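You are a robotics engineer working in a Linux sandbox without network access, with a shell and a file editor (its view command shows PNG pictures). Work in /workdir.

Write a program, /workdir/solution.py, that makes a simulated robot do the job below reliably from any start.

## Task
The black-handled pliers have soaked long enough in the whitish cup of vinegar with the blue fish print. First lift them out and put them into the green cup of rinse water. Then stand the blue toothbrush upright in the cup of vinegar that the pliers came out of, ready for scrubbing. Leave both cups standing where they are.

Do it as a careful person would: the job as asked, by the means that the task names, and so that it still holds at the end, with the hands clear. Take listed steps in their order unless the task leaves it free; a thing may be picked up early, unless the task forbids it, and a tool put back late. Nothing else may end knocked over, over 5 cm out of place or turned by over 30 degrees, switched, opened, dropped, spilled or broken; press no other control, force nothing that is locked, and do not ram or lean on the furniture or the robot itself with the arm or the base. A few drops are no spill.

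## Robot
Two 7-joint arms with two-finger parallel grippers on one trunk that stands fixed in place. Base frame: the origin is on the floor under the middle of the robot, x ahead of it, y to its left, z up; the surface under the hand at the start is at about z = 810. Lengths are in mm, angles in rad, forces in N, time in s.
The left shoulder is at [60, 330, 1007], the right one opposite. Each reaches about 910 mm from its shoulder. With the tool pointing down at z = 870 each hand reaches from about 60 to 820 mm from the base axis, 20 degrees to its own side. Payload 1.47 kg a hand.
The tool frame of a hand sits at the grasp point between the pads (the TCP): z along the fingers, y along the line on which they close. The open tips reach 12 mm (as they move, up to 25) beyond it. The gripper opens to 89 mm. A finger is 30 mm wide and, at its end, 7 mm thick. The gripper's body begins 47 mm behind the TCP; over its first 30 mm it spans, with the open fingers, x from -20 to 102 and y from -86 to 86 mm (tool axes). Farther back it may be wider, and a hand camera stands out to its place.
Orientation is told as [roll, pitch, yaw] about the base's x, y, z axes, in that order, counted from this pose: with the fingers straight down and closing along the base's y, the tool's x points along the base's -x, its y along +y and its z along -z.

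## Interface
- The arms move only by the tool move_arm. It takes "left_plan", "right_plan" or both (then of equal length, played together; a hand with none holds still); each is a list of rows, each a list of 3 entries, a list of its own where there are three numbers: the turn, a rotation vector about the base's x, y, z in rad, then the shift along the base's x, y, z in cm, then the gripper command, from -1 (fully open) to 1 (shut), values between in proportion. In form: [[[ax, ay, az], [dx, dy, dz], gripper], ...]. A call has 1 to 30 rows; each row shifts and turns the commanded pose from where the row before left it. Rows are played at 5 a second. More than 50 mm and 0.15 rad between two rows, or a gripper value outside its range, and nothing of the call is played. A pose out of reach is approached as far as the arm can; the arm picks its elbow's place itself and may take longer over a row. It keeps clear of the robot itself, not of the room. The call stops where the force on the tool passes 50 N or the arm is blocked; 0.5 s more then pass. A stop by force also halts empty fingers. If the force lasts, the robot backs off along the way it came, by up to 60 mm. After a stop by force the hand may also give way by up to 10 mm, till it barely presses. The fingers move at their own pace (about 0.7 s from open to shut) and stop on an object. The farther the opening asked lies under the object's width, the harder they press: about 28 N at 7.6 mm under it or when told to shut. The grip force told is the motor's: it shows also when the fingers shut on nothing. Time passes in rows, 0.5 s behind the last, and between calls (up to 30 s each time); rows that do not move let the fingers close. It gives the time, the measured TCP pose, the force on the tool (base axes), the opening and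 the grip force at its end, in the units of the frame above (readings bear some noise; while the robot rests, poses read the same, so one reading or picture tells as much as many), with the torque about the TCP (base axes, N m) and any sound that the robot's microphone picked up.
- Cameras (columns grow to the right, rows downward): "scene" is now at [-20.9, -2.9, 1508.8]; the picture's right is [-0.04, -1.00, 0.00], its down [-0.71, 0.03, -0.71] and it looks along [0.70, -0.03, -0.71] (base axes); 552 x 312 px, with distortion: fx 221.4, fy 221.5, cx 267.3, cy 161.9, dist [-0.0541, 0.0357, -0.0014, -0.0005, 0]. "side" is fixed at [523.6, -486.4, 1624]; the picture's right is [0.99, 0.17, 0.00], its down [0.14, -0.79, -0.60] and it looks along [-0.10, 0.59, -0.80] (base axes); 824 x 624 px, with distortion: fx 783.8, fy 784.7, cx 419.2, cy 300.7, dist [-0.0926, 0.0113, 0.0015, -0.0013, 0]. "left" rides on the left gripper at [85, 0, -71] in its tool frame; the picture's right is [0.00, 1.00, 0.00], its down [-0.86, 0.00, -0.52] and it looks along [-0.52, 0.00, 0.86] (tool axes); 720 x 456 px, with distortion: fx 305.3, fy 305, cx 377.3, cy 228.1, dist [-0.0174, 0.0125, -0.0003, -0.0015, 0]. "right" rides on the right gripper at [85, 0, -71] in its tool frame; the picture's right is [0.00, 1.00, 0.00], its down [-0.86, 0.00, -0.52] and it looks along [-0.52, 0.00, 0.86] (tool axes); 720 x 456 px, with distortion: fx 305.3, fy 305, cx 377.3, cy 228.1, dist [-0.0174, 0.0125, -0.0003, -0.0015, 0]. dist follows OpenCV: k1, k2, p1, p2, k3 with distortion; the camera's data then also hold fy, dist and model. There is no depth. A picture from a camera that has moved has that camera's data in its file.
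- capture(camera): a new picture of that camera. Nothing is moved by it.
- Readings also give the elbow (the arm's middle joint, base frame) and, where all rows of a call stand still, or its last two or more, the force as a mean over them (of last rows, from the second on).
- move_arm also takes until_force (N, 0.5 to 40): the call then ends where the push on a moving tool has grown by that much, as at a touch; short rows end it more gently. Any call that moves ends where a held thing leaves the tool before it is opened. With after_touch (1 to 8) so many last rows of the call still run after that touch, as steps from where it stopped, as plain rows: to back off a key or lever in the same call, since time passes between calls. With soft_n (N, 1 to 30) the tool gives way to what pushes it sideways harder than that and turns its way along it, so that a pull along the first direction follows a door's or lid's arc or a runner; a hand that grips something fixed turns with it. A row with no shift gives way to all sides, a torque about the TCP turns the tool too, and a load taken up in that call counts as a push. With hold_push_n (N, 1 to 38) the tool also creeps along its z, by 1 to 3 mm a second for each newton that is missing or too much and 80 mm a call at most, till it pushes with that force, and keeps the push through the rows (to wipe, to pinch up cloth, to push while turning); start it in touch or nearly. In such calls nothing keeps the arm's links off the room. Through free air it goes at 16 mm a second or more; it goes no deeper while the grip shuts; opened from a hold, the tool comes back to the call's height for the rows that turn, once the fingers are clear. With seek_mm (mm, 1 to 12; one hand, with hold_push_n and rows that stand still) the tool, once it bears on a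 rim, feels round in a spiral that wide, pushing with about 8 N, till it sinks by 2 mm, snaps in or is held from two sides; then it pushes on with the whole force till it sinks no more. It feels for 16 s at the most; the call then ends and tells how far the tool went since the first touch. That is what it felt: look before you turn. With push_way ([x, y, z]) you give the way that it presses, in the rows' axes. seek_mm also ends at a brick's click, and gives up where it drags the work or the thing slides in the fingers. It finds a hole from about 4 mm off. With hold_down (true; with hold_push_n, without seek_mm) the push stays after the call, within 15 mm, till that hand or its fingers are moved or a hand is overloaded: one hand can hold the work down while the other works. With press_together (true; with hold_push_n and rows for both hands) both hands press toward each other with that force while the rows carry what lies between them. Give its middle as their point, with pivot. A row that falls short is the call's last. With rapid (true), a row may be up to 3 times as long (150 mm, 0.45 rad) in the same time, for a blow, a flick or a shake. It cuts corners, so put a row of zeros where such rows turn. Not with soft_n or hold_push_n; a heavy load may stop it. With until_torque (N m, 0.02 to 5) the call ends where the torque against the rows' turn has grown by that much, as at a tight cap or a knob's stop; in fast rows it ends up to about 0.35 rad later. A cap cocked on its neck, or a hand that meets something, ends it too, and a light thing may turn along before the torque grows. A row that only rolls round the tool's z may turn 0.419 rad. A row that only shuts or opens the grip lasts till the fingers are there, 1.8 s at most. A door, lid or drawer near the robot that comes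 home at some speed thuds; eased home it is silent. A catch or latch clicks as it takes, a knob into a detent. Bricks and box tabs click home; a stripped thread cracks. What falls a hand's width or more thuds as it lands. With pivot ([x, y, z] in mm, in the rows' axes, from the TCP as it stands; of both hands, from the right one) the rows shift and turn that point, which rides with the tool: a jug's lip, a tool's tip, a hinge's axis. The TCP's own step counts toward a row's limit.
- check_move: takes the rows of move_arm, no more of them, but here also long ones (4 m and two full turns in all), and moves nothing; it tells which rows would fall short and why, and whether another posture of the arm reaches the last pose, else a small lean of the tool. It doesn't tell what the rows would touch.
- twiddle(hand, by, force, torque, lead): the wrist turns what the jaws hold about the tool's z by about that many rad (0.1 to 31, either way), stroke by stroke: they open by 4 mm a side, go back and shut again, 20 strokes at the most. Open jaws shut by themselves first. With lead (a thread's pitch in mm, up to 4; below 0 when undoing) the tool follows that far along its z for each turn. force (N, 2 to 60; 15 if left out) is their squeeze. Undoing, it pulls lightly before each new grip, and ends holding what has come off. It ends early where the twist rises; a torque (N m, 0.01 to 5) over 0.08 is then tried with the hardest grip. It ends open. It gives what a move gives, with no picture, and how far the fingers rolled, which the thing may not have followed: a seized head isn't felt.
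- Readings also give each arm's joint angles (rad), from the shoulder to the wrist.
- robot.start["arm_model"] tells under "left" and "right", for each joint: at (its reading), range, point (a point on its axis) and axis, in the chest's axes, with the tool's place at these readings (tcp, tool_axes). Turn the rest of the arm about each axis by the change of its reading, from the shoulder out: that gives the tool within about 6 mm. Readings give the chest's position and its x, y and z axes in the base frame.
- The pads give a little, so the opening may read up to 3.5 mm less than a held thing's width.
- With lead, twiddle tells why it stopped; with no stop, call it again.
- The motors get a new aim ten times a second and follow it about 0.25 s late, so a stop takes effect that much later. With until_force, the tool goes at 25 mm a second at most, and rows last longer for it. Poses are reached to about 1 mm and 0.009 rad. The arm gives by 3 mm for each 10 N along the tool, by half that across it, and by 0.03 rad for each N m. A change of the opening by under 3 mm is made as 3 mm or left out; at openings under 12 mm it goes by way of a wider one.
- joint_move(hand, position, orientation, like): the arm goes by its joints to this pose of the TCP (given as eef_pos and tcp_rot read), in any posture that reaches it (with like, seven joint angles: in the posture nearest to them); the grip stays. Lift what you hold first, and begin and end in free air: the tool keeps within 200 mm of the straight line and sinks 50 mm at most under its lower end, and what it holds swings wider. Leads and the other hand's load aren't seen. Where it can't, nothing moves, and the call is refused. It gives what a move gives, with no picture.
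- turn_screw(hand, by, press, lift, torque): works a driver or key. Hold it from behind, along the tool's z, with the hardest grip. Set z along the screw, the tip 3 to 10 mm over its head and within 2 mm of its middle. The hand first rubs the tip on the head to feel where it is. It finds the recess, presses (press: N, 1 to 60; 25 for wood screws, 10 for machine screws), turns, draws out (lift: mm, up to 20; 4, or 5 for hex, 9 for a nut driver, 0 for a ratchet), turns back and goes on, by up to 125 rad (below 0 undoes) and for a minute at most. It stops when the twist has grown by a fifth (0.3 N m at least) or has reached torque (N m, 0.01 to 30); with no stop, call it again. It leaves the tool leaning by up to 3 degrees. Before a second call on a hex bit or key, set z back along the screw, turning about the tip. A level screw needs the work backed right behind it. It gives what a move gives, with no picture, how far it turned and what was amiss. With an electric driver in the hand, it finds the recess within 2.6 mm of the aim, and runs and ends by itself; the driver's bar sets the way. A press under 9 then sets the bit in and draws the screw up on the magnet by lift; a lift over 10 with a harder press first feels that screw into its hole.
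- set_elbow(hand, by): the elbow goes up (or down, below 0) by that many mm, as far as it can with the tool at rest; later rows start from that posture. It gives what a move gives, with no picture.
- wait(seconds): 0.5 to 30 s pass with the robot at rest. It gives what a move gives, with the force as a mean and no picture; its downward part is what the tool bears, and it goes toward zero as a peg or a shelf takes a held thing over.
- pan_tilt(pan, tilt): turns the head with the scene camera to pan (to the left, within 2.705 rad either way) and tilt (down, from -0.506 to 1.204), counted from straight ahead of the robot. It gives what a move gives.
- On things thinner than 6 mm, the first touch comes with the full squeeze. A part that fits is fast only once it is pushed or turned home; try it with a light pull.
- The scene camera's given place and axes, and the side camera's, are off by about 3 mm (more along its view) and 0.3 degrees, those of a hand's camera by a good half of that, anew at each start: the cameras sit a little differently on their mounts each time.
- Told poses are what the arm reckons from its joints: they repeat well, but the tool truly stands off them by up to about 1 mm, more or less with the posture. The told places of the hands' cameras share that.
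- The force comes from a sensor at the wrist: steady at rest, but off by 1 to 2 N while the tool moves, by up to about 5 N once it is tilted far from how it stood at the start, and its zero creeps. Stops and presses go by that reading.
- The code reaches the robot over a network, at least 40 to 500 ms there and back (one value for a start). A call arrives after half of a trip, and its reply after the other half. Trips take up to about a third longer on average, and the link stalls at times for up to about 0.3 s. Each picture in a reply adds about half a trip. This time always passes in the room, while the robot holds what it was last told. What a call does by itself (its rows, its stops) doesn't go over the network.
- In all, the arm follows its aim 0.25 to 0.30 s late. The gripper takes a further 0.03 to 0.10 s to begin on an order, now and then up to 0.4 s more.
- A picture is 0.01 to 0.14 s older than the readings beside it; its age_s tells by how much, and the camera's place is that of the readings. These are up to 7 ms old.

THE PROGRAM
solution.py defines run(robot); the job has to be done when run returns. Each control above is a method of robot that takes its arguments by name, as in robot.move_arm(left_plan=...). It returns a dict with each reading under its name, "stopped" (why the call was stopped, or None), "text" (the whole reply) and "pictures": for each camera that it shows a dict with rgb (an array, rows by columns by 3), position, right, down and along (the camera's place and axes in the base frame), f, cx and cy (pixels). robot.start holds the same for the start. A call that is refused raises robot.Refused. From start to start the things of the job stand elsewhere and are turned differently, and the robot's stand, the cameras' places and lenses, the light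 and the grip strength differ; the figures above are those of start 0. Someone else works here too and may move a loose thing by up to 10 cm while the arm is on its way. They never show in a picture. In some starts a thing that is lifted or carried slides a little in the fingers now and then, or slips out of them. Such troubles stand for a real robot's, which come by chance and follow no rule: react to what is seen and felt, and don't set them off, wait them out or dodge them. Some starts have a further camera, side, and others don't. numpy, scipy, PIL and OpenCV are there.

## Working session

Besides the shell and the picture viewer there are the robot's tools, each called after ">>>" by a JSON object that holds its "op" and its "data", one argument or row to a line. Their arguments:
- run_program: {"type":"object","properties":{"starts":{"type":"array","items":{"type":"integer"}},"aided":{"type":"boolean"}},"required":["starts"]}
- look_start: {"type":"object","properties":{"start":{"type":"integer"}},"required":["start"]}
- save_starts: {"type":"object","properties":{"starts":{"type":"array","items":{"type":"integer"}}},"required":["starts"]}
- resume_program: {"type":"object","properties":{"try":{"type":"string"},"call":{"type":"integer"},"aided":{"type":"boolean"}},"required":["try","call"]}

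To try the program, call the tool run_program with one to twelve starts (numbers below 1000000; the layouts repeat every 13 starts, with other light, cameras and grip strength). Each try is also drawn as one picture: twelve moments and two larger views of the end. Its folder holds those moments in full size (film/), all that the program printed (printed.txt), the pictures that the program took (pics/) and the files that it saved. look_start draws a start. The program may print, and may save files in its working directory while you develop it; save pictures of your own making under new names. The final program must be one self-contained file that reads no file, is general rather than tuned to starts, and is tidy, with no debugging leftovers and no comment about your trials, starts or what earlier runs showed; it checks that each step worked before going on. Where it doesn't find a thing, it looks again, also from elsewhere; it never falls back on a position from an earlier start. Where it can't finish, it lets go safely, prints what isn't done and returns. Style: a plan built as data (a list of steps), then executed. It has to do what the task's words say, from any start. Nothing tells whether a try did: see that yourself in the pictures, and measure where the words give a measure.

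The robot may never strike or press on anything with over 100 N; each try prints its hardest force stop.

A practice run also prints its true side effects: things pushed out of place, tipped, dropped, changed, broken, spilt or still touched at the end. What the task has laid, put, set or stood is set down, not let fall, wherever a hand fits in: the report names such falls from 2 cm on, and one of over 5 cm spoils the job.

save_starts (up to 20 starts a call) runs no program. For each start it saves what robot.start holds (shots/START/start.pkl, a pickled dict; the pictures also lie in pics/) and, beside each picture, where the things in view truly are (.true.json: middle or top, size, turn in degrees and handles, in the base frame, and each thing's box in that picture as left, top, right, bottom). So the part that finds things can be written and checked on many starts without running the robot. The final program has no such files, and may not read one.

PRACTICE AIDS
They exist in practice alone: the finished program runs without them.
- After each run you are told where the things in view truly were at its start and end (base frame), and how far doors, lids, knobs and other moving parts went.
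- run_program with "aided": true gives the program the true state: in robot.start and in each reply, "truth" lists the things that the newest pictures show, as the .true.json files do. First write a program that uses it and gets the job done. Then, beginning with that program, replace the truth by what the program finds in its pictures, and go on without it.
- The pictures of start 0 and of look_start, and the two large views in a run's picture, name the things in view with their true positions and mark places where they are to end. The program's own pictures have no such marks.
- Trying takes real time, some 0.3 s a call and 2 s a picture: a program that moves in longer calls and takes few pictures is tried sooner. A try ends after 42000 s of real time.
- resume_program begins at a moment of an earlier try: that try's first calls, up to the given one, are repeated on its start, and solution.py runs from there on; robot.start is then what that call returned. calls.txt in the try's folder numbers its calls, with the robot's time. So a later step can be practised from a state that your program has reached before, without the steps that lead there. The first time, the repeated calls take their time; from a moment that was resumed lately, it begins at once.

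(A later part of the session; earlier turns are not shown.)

```bash
cd /workdir/runs; for r in 79 80 81; do echo "### $r"; grep "blue\[\|SETBACK\|^==\|grasp " 026_start$r/log.txt | sed -E 's/ F\[[^]]*\]//; s/ E\[[^]]*\] R\[[^]]*\]//' | cut -c1-130 | sed -n '/find toothbrush/,$p' | head -48; done
```

```text
### 79
== find toothbrush
== approach toothbrush vinegar
   grasp left 255 -15 [ 1.  -0.3  0. ] [  0.   0. 162.]
== take toothbrush
  58 t109.6 l rows 4 [619.6, 158.3, 838.3] w12.0  blue[634,214,819]y-104t1 
== lift toothbrush
  59 t111.0 l rows 3 [619.3, 158.0, 854.0] w12.0  blue[633,213,834]y-104t1 
  60 t112.6 l rows 3 [619.5, 157.9, 897.9] w12.0  blue[634,214,878]y-104t1 
== carry toothbrush vinegar
  63 t115.1 l rows 30 [619.6, 159.1, 990.5] w0.0  blue[622,173,818]y-105t11 stopped in row 4 (left hand): the held thing left the 
!! SETBACK the left arm was stopped: stopped in row 4 (left hand): the held thing left the tool; the commanded pose is now the mea
== recover
== find toothbrush
== approach toothbrush vinegar
   grasp left 255 -15 [ 1.  -0.3  0. ] [  0.   0. 162.]
== take toothbrush
  87 t156.3 l rows 8 [607.0, 118.2, 860.7] w25.6  blue[669,241,818]y-106t11 
!! SETBACK the toothbrush did not show under the hand
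== recover
== find toothbrush
== approach toothbrush vinegar
   grasp left 254 -15 [ 1.  -0.3  0. ] [  0.   0. 162.]
== take toothbrush
  104 t186.7 l rows 4 [653.8, 185.6, 838.3] w12.0  blue[669,241,818]y-106t10 
== lift toothbrush
  105 t188.2 l rows 3 [653.5, 185.8, 853.1] w12.0  blue[669,241,833]y-106t9 
  106 t189.8 l rows 3 [653.8, 185.5, 899.1] w12.0  blue[669,241,879]y-106t9 
== carry toothbrush vinegar
  109 t192.9 l rows 30 [645.7, 185.9, 1068.0] w0.0  blue[651,127,818]y-102t0 stopped in row 7 (left hand): the held thing left the
!! SETBACK the left arm was stopped: stopped in row 7 (left hand): the held thing left the tool; the commanded pose is now the mea
== recover
== find toothbrush
== approach toothbrush vinegar
   grasp right -102 -30 [ 1.  -0.2  0. ] [  0.   0. 162.]
== take toothbrush
  137 t239.1 r rows 4 [636.5, 61.6, 837.9] w12.8  blue[651,127,819]y-102t1 
== lift toothbrush
  138 t240.5 r rows 3 [636.4, 61.5, 853.0] w12.8  blue[651,127,834]y-102t1 
  139 t242.0 r rows 3 [636.4, 61.3, 898.3] w12.8  blue[650,127,879]y-101t1 
== carry toothbrush vinegar
  142 t249.8 r rows 30 [421.7, -97.0, 1099.4] w12.5  blue[377,-87,1048]y-13t31 
  143 t254.8 r rows 20 [726.6, 78.0, 1132.6] w12.0  blue[742,82,1069]y27t85 
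== lower toothbrush vinegar
  144 capture right blue[741,82,1068]y27t85
  145 capture left blue[741,82,1069]y27t85
== watch vinegar
  147 t260.3 l rows 12 [561.8, 387.6, 1175.1] w88.3  blue[742,81,1069]y27t85 
  148 capture left blue[741,82,1069]y27t85
### 80
== find toothbrush
== approach toothbrush vinegar
   grasp left 217 -15 [ 0.6 -0.8  0. ] [  0.   0. 162.]
== take toothbrush
  42 t73.0 l rows 8 [342.8, 131.0, 860.6] w26.4  blue[442,100,818]y-117t0 
!! SETBACK the place of the toothbrush has changed
== recover
== find toothbrush
== approach toothbrush vinegar
!! SETBACK no grasp of the toothbrush is in reach
== recover
== find toothbrush
== make_room toothbrush vinegar
== take toothbrush
!! SETBACK the place of the toothbrush has changed
!! SETBACK the place of the toothbrush has changed
== recover
== find toothbrush
== make_room toothbrush vinegar
== take toothbrush
  90 t143.8 l rows 4 [460.5, 139.0, 839.3] w15.1  blue[441,100,818]y-117t0 
  91 t149.6 l rows 25 [483.2, 111.0, 849.1] w15.1  blue[441,101,828]y-167t0 
  92 t151.7 l rows 5 [482.6, 110.1, 839.5] w15.1  blue[440,101,818]y-167t0 stopped in row 5 (left hand): the force on the tool cha
== release toothbrush
   grasp left 63 -30 [ 0.9 -0.5  0. ] [ 0.  0. 50.]
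== approach toothbrush vinegar
   grasp left 193 -15 [ 0.2 -1.  -0. ] [  0.   0. 162.]
== take toothbrush
  105 t177.3 l rows 4 [382.4, 88.2, 838.5] w12.4  blue[440,102,819]y-167t1 
== lift toothbrush
  106 t178.6 l rows 3 [383.4, 88.0, 853.6] w12.4  blue[441,101,834]y-167t1 
  107 t179.9 l rows 3 [381.8, 88.2, 898.8] w12.4  blue[439,102,879]y-167t1 
== carry toothbrush vinegar
  110 t187.2 l rows 30 [547.6, 162.0, 1135.5] w12.4  blue[541,150,1075]y62t58 
  111 t190.3 l rows 12 [624.5, 197.2, 1124.9] w12.4  blue[639,199,1064]y-3t85 
== lower toothbrush vinegar
== watch vinegar
  115 t194.4 r rows 12 [461.7, -112.7, 1174.3] w88.8  blue[639,199,1065]y-3t85 
  116 capture right blue[639,199,1064]y-3t85
  117 t198.1 l rows 13 [624.4, 197.2, 1070.0] w12.4  blue[638,199,1009]y-1t83 
  120 t202.4 l rows 14 [638.3, 196.4, 1004.7] w12.4  blue[651,199,944]y-5t83 
  121 t204.5 l rows 7 [638.2, 197.6, 979.3] w12.4  blue[651,199,918]y0t82 
  122 t208.0 l rows 22 [639.1, 198.0, 968.3] w12.4  blue[651,200,908]y0t82 stopped in row 14 (left hand): the force on the tool ch
  123 t208.9 l rows 1 [638.3, 196.8, 968.5] w12.4  blue[650,199,908]y-2t82 
== release toothbrush
  124 t210.6 l rows 3 [638.2, 197.0, 969.7] w25.9  blue[657,198,907]y-3t77 
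== check_stands toothbrush vinegar
== check_stands pliers rinse
### 81
== find toothbrush
== approach toothbrush vinegar
   grasp left 7 -15 [-0.1  1.   0. ] [  0.   0. 162.]
== take toothbrush
  41 t82.5 l rows 9 [569.7, 257.5, 859.7] w25.6  blue[513,187,818]y1t11 
!! SETBACK the place of the toothbrush has changed
== recover
== find toothbrush
== approach toothbrush vinegar
!! SETBACK no grasp of the toothbrush is in reach
== recover
== find toothbrush
== make_room toothbrush vinegar
== take toothbrush
!! SETBACK the place of the toothbrush has changed
!! SETBACK the place of the toothbrush has changed
== recover
== find toothbrush
== make_room toothbrush vinegar
== take toothbrush
  89 t168.4 l rows 4 [480.4, 187.0, 837.4] w15.2  blue[513,187,818]y0t11 
  90 t172.0 l rows 14 [443.7, 201.8, 847.5] w15.2  blue[473,188,828]y-25t11 
  91 t174.4 l rows 6 [442.9, 201.0, 837.5] w15.2  blue[472,187,818]y-25t11 stopped in row 6 (left hand): the force on the tool cha
== release toothbrush
   grasp left 0 -10 [-0.  1.  0.] [ 0.  0. 70.]
== approach toothbrush vinegar
   grasp left -25 -15 [0.4 0.9 0. ] [  0.   0. 162.]
== take toothbrush
  103 t194.8 l rows 4 [525.9, 163.9, 838.4] w12.5  blue[472,187,818]y-25t10 
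== lift toothbrush
  104 t196.3 l rows 3 [525.6, 164.4, 853.6] w12.5  blue[472,188,834]y-25t10 
  105 t197.7 l rows 3 [526.4, 164.1, 898.6] w12.5  blue[473,187,879]y-24t10 
  106 capture left blue[473,187,878]y-25t10
== carry toothbrush vinegar
  108 t204.1 l rows 22 [679.6, 163.7, 1124.2] w11.5  blue[696,163,1067]y-8t86 
== lower toothbrush vinegar
  109 capture left blue[696,163,1067]y-7t86
== watch vinegar
  114 t210.4 l rows 1 [675.9, 163.7, 1121.1] w11.5  blue[689,163,1063]y4t84 
  115 capture left blue[690,163,1063]y4t84
  117 t215.1 l rows 13 [675.7, 165.6, 1067.5] w11.5  blue[689,164,1009]y5t83 
  120 t220.0 l rows 14 [690.3, 165.0, 1001.0] w11.5  blue[704,164,943]y3t84 
  121 t222.1 l rows 6 [689.3, 165.2, 976.8] w11.5  blue[703,164,919]y3t84 
  122 t225.9 l rows 22 [689.8, 165.3, 965.7] w11.5  blue[704,164,908]y3t84 stopped in row 15 (left hand): the force on the tool ch
  123 t227.1 l rows 1 [689.1, 165.1, 966.0] w11.5  blue[703,165,908]y0t84 
== release toothbrush
  124 t228.7 l rows 3 [689.0, 164.8, 966.3] w25.6  blue[709,164,907]y0t80 
== check_stands toothbrush vinegar
```

>>> {"op": "run_program", "data": {
  "starts": [88,89,90,91,92,93,94,95,96,97,98,99],
  "aided": true
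}}

```text
start 88: the program ran to its end; ended at 152 s after 78 calls; force stops 0; side effects: none; picture: runs/027_start88/film.png
truly, at the start (base frame, mm): long-nose pliers middle [709.0, 154.0, 889.0], turned -155.0 degrees; rinse cup middle [498.0, 37.0, 877.0], turned -95.0 degrees; blue toothbrush middle [372.0, 65.0, 818.0], turned -82.0 degrees; soak cup top [698.0, 160.0, 814.0], turned -90.0 degrees
truly, at the end (base frame, mm): long-nose pliers middle [518.0, 31.0, 893.0], turned -145.0 degrees; rinse cup middle [498.0, 36.0, 877.0], turned -94.0 degrees; blue toothbrush middle [727.0, 158.0, 907.0], turned 3.0 degrees; soak cup top [698.0, 160.0, 814.0], turned -90.0 degrees
truly, parts that move: pliers handle turns from 0 (shut) to 42 (open) degrees: -0 at the start, -0 to 0.3 on the way, 0.3 at the end
The pliers are in the rinse cup and the toothbrush stands in the vinegar cup.

start 89: the program ran to its end; ended at 143 s after 77 calls; force stops 0; side effects: none; picture: runs/027_start89/film.png
truly, at the start (base frame, mm): long-nose pliers middle [659.0, 154.0, 889.0], turned -155.0 degrees; rinse cup middle [518.0, -86.0, 877.0], turned 87.0 degrees; blue toothbrush middle [477.0, 289.0, 818.0], turned 52.0 degrees; soak cup top [648.0, 160.0, 814.0], turned -90.0 degrees
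truly, at the end (base frame, mm): long-nose pliers middle [525.0, -106.0, 893.0], turned 152.0 degrees; rinse cup middle [518.0, -87.0, 877.0], turned 88.0 degrees; blue toothbrush middle [678.0, 161.0, 908.0], turned -8.0 degrees; soak cup top [649.0, 160.0, 814.0], turned -90.0 degrees
truly, parts that move: pliers handle turns from 0 (shut) to 42 (open) degrees: -0 at the start, -0 to 0.2 on the way, 0.2 at the end
The pliers are in the rinse cup and the toothbrush stands in the vinegar cup.

start 90: the program ran to its end; ended at 195 s after 98 calls; force stops 0; side effects: none; picture: runs/027_start90/film.png
truly, at the start (base frame, mm): long-nose pliers middle [726.0, 104.0, 889.0], turned -155.0 degrees; rinse cup middle [660.0, -174.0, 877.0], turned -153.0 degrees; blue toothbrush middle [434.0, -113.0, 818.0], turned 102.0 degrees; soak cup top [715.0, 110.0, 814.0], turned -90.0 degrees
truly, at the end (base frame, mm): long-nose pliers middle [672.0, -192.0, 893.0], turned 176.0 degrees; rinse cup middle [660.0, -174.0, 877.0], turned -153.0 degrees; blue toothbrush middle [743.0, 120.0, 908.0], turned 12.0 degrees; soak cup top [715.0, 110.0, 814.0], turned -90.0 degrees
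truly, parts that move: pliers handle turns from 0 (shut) to 42 (open) degrees: -0 at the start, -0 to 0.3 on the way, 0.3 at the end
grasp the toothbrush: the toothbrush did not show under the hand
The pliers are in the rinse cup and the toothbrush stands in the vinegar cup.

start 91: the program ran to its end; ended at 255 s after 157 calls; force stops 0; side effects: none; picture: runs/027_start91/film.png
truly, at the start (base frame, mm): long-nose pliers middle [622.0, 154.0, 889.0], turned -155.0 degrees; rinse cup middle [567.0, -144.0, 877.0], turned 76.0 degrees; blue toothbrush middle [448.0, -2.0, 818.0], turned 13.0 degrees; pliers handle middle [613.0, 178.0, 893.0], turned to -0.0 degrees (shut 0.0, open 42.0); fish print cup middle [611.0, 160.0, 877.0], turned -90.0 degrees
truly, at the end (base frame, mm): long-nose pliers middle [572.0, -164.0, 893.0], turned 156.0 degrees; rinse cup middle [567.0, -144.0, 877.0], turned 77.0 degrees; blue toothbrush middle [640.0, 157.0, 907.0], turned -4.0 degrees
truly, parts that move: pliers handle turns from 0 (shut) to 42 (open) degrees: -0 at the start, -0 to 0.2 on the way, 0.2 at the end
grasp the toothbrush: the place of the toothbrush has changed
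reach over the toothbrush: no grasp of the toothbrush is in reach
lift the toothbrush: the left arm was stopped: stopped in row 3 (left hand): the held thing left the tool; the commanded pose is now the measured one
The pliers are in the rinse cup and the toothbrush stands in the vinegar cup.

start 92: the program ran to its end; ended at 161 s after 92 calls; force stops 0; side effects: none; picture: runs/027_start92/film.png
truly, at the start (base frame, mm): long-nose pliers middle [741.0, 72.0, 889.0], turned -155.0 degrees; rinse cup middle [492.0, -301.0, 877.0], turned 39.0 degrees; blue toothbrush middle [634.0, 214.0, 818.0], turned -105.0 degrees; soak cup top [730.0, 78.0, 814.0], turned -90.0 degrees
truly, at the end (base frame, mm): long-nose pliers middle [504.0, -318.0, 893.0], turned 173.0 degrees; rinse cup middle [492.0, -301.0, 877.0], turned 40.0 degrees; blue toothbrush middle [758.0, 83.0, 907.0], turned 4.0 degrees; soak cup top [730.0, 78.0, 814.0], turned -90.0 degrees; pliers handle middle [514.0, -294.0, 897.0], turned to 0.2 degrees (shut 0.0, open 42.0)
truly, parts that move: pliers handle turns from 0 (shut) to 42 (open) degrees: -0 at the start, -0 to 0.2 on the way, 0.2 at the end
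The pliers are in the rinse cup and the toothbrush stands in the vinegar cup.

start 93: the program ran to its end; ended at 139 s after 80 calls; force stops 0; side effects: none; picture: runs/027_start93/film.png
truly, at the start (base frame, mm): long-nose pliers middle [641.0, 191.0, 889.0], turned -155.0 degrees; rinse cup middle [464.0, 18.0, 877.0], turned 54.0 degrees; blue toothbrush middle [389.0, 166.0, 818.0], turned -143.0 degrees; soak cup top [630.0, 197.0, 814.0], turned -90.0 degrees
truly, at the end (base frame, mm): long-nose pliers middle [478.0, 3.0, 893.0], turned -180.0 degrees; rinse cup middle [464.0, 18.0, 877.0], turned 55.0 degrees; blue toothbrush middle [660.0, 197.0, 908.0], turned 4.0 degrees; soak cup top [630.0, 197.0, 814.0], turned -90.0 degrees
truly, parts that move: pliers handle turns from 0 (shut) to 42 (open) degrees: -0 at the start, -0 to 0.3 on the way, 0.1 at the end
The pliers are in the rinse cup and the toothbrush stands in the vinegar cup.

start 94: the program ran to its end; ended at 141 s after 83 calls; force stops 0; side effects: none; picture: runs/027_start94/film.png
truly, at the start (base frame, mm): long-nose pliers middle [691.0, 158.0, 889.0], turned -155.0 degrees; rinse cup middle [636.0, -36.0, 877.0], turned 148.0 degrees; blue toothbrush middle [513.0, 250.0, 818.0], turned 7.0 degrees; soak cup top [680.0, 164.0, 814.0], turned -90.0 degrees; pliers handle middle [682.0, 182.0, 893.0], turned to -0.0 degrees (shut 0.0, open 42.0); fish print cup middle [680.0, 164.0, 877.0], turned -90.0 degrees
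truly, at the end (base frame, mm): long-nose pliers middle [651.0, -49.0, 893.0], turned -175.0 degrees; rinse cup middle [636.0, -36.0, 877.0], turned 148.0 degrees; blue toothbrush middle [709.0, 164.0, 907.0], turned 2.0 degrees
truly, parts that move: pliers handle turns from 0 (shut) to 42 (open) degrees: -0 at the start, -0 to 0.3 on the way, 0.3 at the end
The pliers are in the rinse cup and the toothbrush stands in the vinegar cup.

start 95: the program ran to its end; ended at 153 s after 84 calls; force stops 0; side effects: none; picture: runs/027_start95/film.png
truly, at the start (base frame, mm): long-nose pliers middle [691.0, 110.0, 889.0], turned -155.0 degrees; rinse cup middle [504.0, 102.0, 877.0], turned -46.0 degrees; blue toothbrush middle [432.0, -109.0, 818.0], turned 110.0 degrees; soak cup top [680.0, 116.0, 814.0], turned -90.0 degrees
truly, at the end (base frame, mm): long-nose pliers middle [525.0, 100.0, 893.0], turned -136.0 degrees; rinse cup middle [504.0, 102.0, 877.0], turned -46.0 degrees; blue toothbrush middle [691.0, 142.0, 907.0], turned 70.0 degrees
truly, parts that move: pliers handle turns from 0 (shut) to 42 (open) degrees: -0 at the start, -0 to 0.4 on the way, 0.3 at the end
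The pliers are in the rinse cup and the toothbrush stands in the vinegar cup.

start 96: the program ran to its end; ended at 138 s after 83 calls; force stops 0; side effects: none; picture: runs/027_start96/film.png
truly, at the start (base frame, mm): long-nose pliers middle [715.0, 154.0, 889.0], turned -155.0 degrees; rinse cup middle [782.0, 27.0, 877.0], turned -136.0 degrees; blue toothbrush middle [536.0, 261.0, 818.0], turned -10.0 degrees; soak cup top [704.0, 160.0, 814.0], turned -90.0 degrees
truly, at the end (base frame, mm): long-nose pliers middle [797.0, 13.0, 893.0], turned 179.0 degrees; rinse cup middle [782.0, 27.0, 877.0], turned -136.0 degrees; blue toothbrush middle [733.0, 160.0, 907.0], turned -1.0 degrees; soak cup top [704.0, 160.0, 814.0], turned -90.0 degrees
truly, parts that move: pliers handle turns from 0 (shut) to 42 (open) degrees: -0 at the start, -0 to 0.2 on the way, 0.2 at the end
check the toothbrush in the vinegar cup: the left arm fell short of its pose
The pliers are in the rinse cup and the toothbrush stands in the vinegar cup.

start 97: the program ran to its end; ended at 244 s after 156 calls; force stops 0; side effects: none; picture: runs/027_start97/film.png
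truly, at the start (base frame, mm): long-nose pliers middle [691.0, 73.0, 889.0], turned -155.0 degrees; rinse cup middle [619.0, -99.0, 877.0], turned -88.0 degrees; blue toothbrush middle [598.0, 238.0, 818.0], turned -107.0 degrees; pliers handle middle [682.0, 97.0, 893.0], turned to -0.0 degrees (shut 0.0, open 42.0); fish print cup middle [680.0, 79.0, 877.0], turned -90.0 degrees
truly, at the end (base frame, mm): long-nose pliers middle [632.0, -116.0, 893.0], turned -180.0 degrees; rinse cup middle [619.0, -99.0, 877.0], turned -88.0 degrees; blue toothbrush middle [709.0, 73.0, 907.0], turned -14.0 degrees
truly, parts that move: pliers handle turns from 0 (shut) to 42 (open) degrees: -0 at the start, -0 to 0.2 on the way, 0.2 at the end
grasp the toothbrush: the place of the toothbrush has changed
lift the toothbrush: the left arm was stopped: stopped in row 3 (left hand): the held thing left the tool; the commanded pose is now the measured one
lift the toothbrush: the right arm was stopped: stopped in row 3 (right hand): the held thing left the tool; the commanded pose is now the measured one
The pliers are in the rinse cup and the toothbrush stands in the vinegar cup.

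start 98: the program ran to its end; ended at 125 s after 77 calls; force stops 0; side effects: none; picture: runs/027_start98/film.png
truly, at the start (base frame, mm): long-nose pliers middle [612.0, 54.0, 889.0], turned -155.0 degrees; rinse cup middle [446.0, -38.0, 877.0], turned 35.0 degrees; blue toothbrush middle [473.0, 270.0, 818.0], turned 34.0 degrees; pliers handle middle [603.0, 78.0, 893.0], turned to -0.0 degrees (shut 0.0, open 42.0); fish print cup middle [601.0, 60.0, 877.0], turned -90.0 degrees
truly, at the end (base frame, mm): long-nose pliers middle [456.0, -53.0, 892.0], turned 147.0 degrees; rinse cup middle [446.0, -38.0, 877.0], turned 35.0 degrees; blue toothbrush middle [629.0, 55.0, 907.0], turned -16.0 degrees
truly, parts that move: pliers handle turns from 0 (shut) to 42 (open) degrees: -0 at the start, -0 to 0.3 on the way, 0.3 at the end; dial turns from 0 (shut) to 355 (open) degrees: 0 at the start, 0 to 0 on the way, 0 at the end
The pliers are in the rinse cup and the toothbrush stands in the vinegar cup.

start 99: the program ran to its end; ended at 132 s after 80 calls; force stops 0; side effects: none; picture: runs/027_start99/film.png
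truly, at the start (base frame, mm): long-nose pliers middle [737.0, 54.0, 889.0], turned -155.0 degrees; rinse cup middle [458.0, -20.0, 877.0], turned -56.0 degrees; blue toothbrush middle [471.0, 135.0, 818.0], turned 24.0 degrees; soak cup top [726.0, 60.0, 814.0], turned -90.0 degrees
truly, at the end (base frame, mm): long-nose pliers middle [471.0, -33.0, 892.0], turned 150.0 degrees; rinse cup middle [458.0, -20.0, 877.0], turned -56.0 degrees; blue toothbrush middle [754.0, 56.0, 907.0], turned -2.0 degrees; soak cup top [726.0, 60.0, 814.0], turned -90.0 degrees
truly, parts that move: pliers handle turns from 0 (shut) to 42 (open) degrees: -0 at the start, -0 to 0.3 on the way, 0.3 at the end
The pliers are in the rinse cup and the toothbrush stands in the vinegar cup.
```

```bash
cd /workdir/runs; for r in 80 81; do echo "### $r"; grep -v "^    cups" 026_start$r/log.txt | sed -E 's/ F\[[^]]*\]//; s/ E\[[^]]*\]//' | cut -c1-150 | sed -n '/== make_room/,$p' | head -42; done
```

```text
### 80
== make_room toothbrush vinegar
  54 t89.4 l rows 11 [369.5, 74.5, 1190.2] w88.8 R[-0.002, 0.538, -2.782]   
  55 capture left 
  57 t94.2 l rows 18 [432.2, 177.1, 1190.4] w88.8 R[-0.002, 0.539, 1.702]   
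  58 capture left 
  59 t97.0 l rows 1 [432.1, 177.0, 1190.4] w25.9 R[-0.003, 0.539, 1.702]   
  61 t100.2 l rows 11 [461.3, 139.2, 899.8] w25.9 R[0.001, 0.521, 1.099]   
== take toothbrush
  62 capture left 
    find_lying foot[483.5 184.4 815. ] lean 90 az -117 s0.85
  63 t103.3 l rows 9 [461.1, 139.8, 862.6] w25.9 R[0.001, 0.52, 1.108]   
  64 capture left 
    find_lying foot[484.1 184.4 815. ] lean 90 az -117 s0.86
  65 t105.2 l rows 3 [461.3, 138.9, 850.9] w25.9 R[-0.003, 0.529, 1.098]   
  66 t108.0 l rows 10 [461.5, 139.4, 839.4] w25.9 R[0.002, 0.52, 1.1]   stopped in row 10 (left hand): the force on the tool changed by as much as was
  67 t109.0 l rows 1 [460.9, 139.3, 839.5] w25.9 R[-0.004, 0.527, 1.098]   
  68 capture left 
    find_lying foot[430.6  78.6 815. ] lean 90 az 64 s0.83
!! SETBACK the place of the toothbrush has changed
!! SETBACK the place of the toothbrush has changed
== recover
  69 t112.6 l rows 12 [460.7, 138.4, 1068.1] w25.9 R[-0.004, 0.527, 1.098]   
== find toothbrush
  70 t114.0 l rows 1 [460.6, 139.6, 1067.9] w88.3 R[-0.004, 0.527, 1.098]   
  72 t118.5 l rows 18 [390.8, 182.6, 984.7] w88.3 R[0.002, 0.761, 2.73]   
  73 capture left 
    find_lying foot[484.2 183.9 815. ] lean 90 az -117 s0.87
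== make_room toothbrush vinegar
  75 t122.1 l rows 11 [369.8, 73.1, 1189.8] w88.3 R[0.004, 0.538, -2.782]   
  76 capture left 
  78 t126.7 l rows 17 [431.2, 176.4, 1190.4] w88.3 R[-0.002, 0.539, 1.698]   
  79 capture left 
  80 t129.4 l rows 1 [431.1, 176.4, 1190.4] w26.4 R[-0.002, 0.539, 1.7]   
  82 t132.7 l rows 11 [461.2, 139.3, 899.6] w26.4 R[0.002, 0.524, 1.098]   
== take toothbrush
  83 capture left 
    find_lying foot[483.3 184.5 815. ] lean 90 az -116 s0.86
  84 t135.6 l rows 8 [460.5, 138.6, 861.7] w26.4 R[0.0, 0.523, 1.113]   
  85 capture left 
    find_lying foot[483.8 184.4 815. ] lean 90 az -117 s0.86
  86 t137.4 l rows 3 [461.4, 139.0, 851.8] w26.4 R[0.0, 0.522, 1.1]   
  87 t140.4 l rows 11 [461.5, 139.2, 839.3] w26.4 R[0.0, 0.522, 1.101]   stopped in row 11 (left hand): the force on the tool changed by as much as wa
### 81
== make_room toothbrush vinegar
  53 t103.6 l rows 11 [451.2, 144.8, 1190.4] w88.3 R[0.007, 0.534, -2.541]   
  54 capture left 
  56 t108.8 l rows 18 [486.2, 257.6, 1190.0] w88.3 R[-0.005, 0.539, 1.936]   
  57 capture left 
  58 t111.5 l rows 1 [486.3, 257.6, 1189.8] w25.6 R[-0.005, 0.539, 1.937]   
  60 t116.9 l rows 21 [508.5, 188.0, 898.4] w25.6 R[0.0, 0.174, 0.007]   
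== take toothbrush
  61 capture left 
    find_lying foot[419.4 187.  815. ] lean 90 az 0 s0.85
  62 t120.3 l rows 9 [509.0, 186.7, 859.3] w25.6 R[0.0, 0.174, 0.009]   
  63 capture left 
    find_lying foot[419.8 186.3 815. ] lean 90 az 1 s0.85
  64 t122.5 l rows 3 [509.0, 187.7, 850.6] w25.6 R[0.0, 0.172, 0.007]   
  65 t125.7 l rows 11 [509.0, 187.6, 837.4] w25.6 R[0.0, 0.173, 0.017]   stopped in row 11 (left hand): the force on the tool changed by as much as wa
  66 t126.8 l rows 1 [510.1, 187.8, 837.6] w25.6 R[0.005, 0.185, 0.017]   
  67 capture left 
    find_lying foot[538.3 187.7 815. ] lean 90 az -179 s0.81
!! SETBACK the place of the toothbrush has changed
!! SETBACK the place of the toothbrush has changed
== recover
  68 t130.8 l rows 12 [509.7, 187.3, 1066.9] w25.6 R[0.005, 0.181, 0.016]   
== find toothbrush
  69 t132.2 l rows 1 [509.8, 187.3, 1066.8] w88.8 R[0.005, 0.181, 0.016]   
  71 t139.0 l rows 28 [380.0, 215.1, 985.1] w88.8 R[-0.003, 0.764, 2.798]   
  72 capture left 
    find_lying foot[420.3 186.5 815. ] lean 90 az 0 s0.85
== make_room toothbrush vinegar
  74 t143.1 l rows 11 [449.9, 144.4, 1191.1] w88.8 R[0.0, 0.534, -2.552]   
  75 capture left 
  77 t148.2 l rows 17 [487.8, 257.9, 1190.6] w88.8 R[0.002, 0.536, 1.937]   
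  78 capture left 
  79 t150.6 l rows 1 [487.5, 257.6, 1190.7] w25.9 R[0.0, 0.536, 1.936]   
  81 t156.0 l rows 21 [479.5, 187.5, 896.9] w25.6 R[0.002, 0.178, 0.0]   
== take toothbrush
  82 capture left 
    find_lying foot[420.5 186.8 815. ] lean 90 az 1 s0.85
  83 t159.2 l rows 8 [480.2, 187.7, 859.7] w25.6 R[0.002, 0.176, 0.009]   
  84 capture left 
    find_lying foot[421.5 186.7 815. ] lean 90 az 1 s0.84
  85 t161.4 l rows 3 [481.2, 186.5, 850.1] w25.6 R[-0.007, 0.173, 0.007]   
  86 t164.5 l rows 11 [481.3, 187.5, 837.5] w25.6 R[0.0, 0.174, 0.017]   stopped in row 11 (left hand): the force on the tool changed by as much as wa
```

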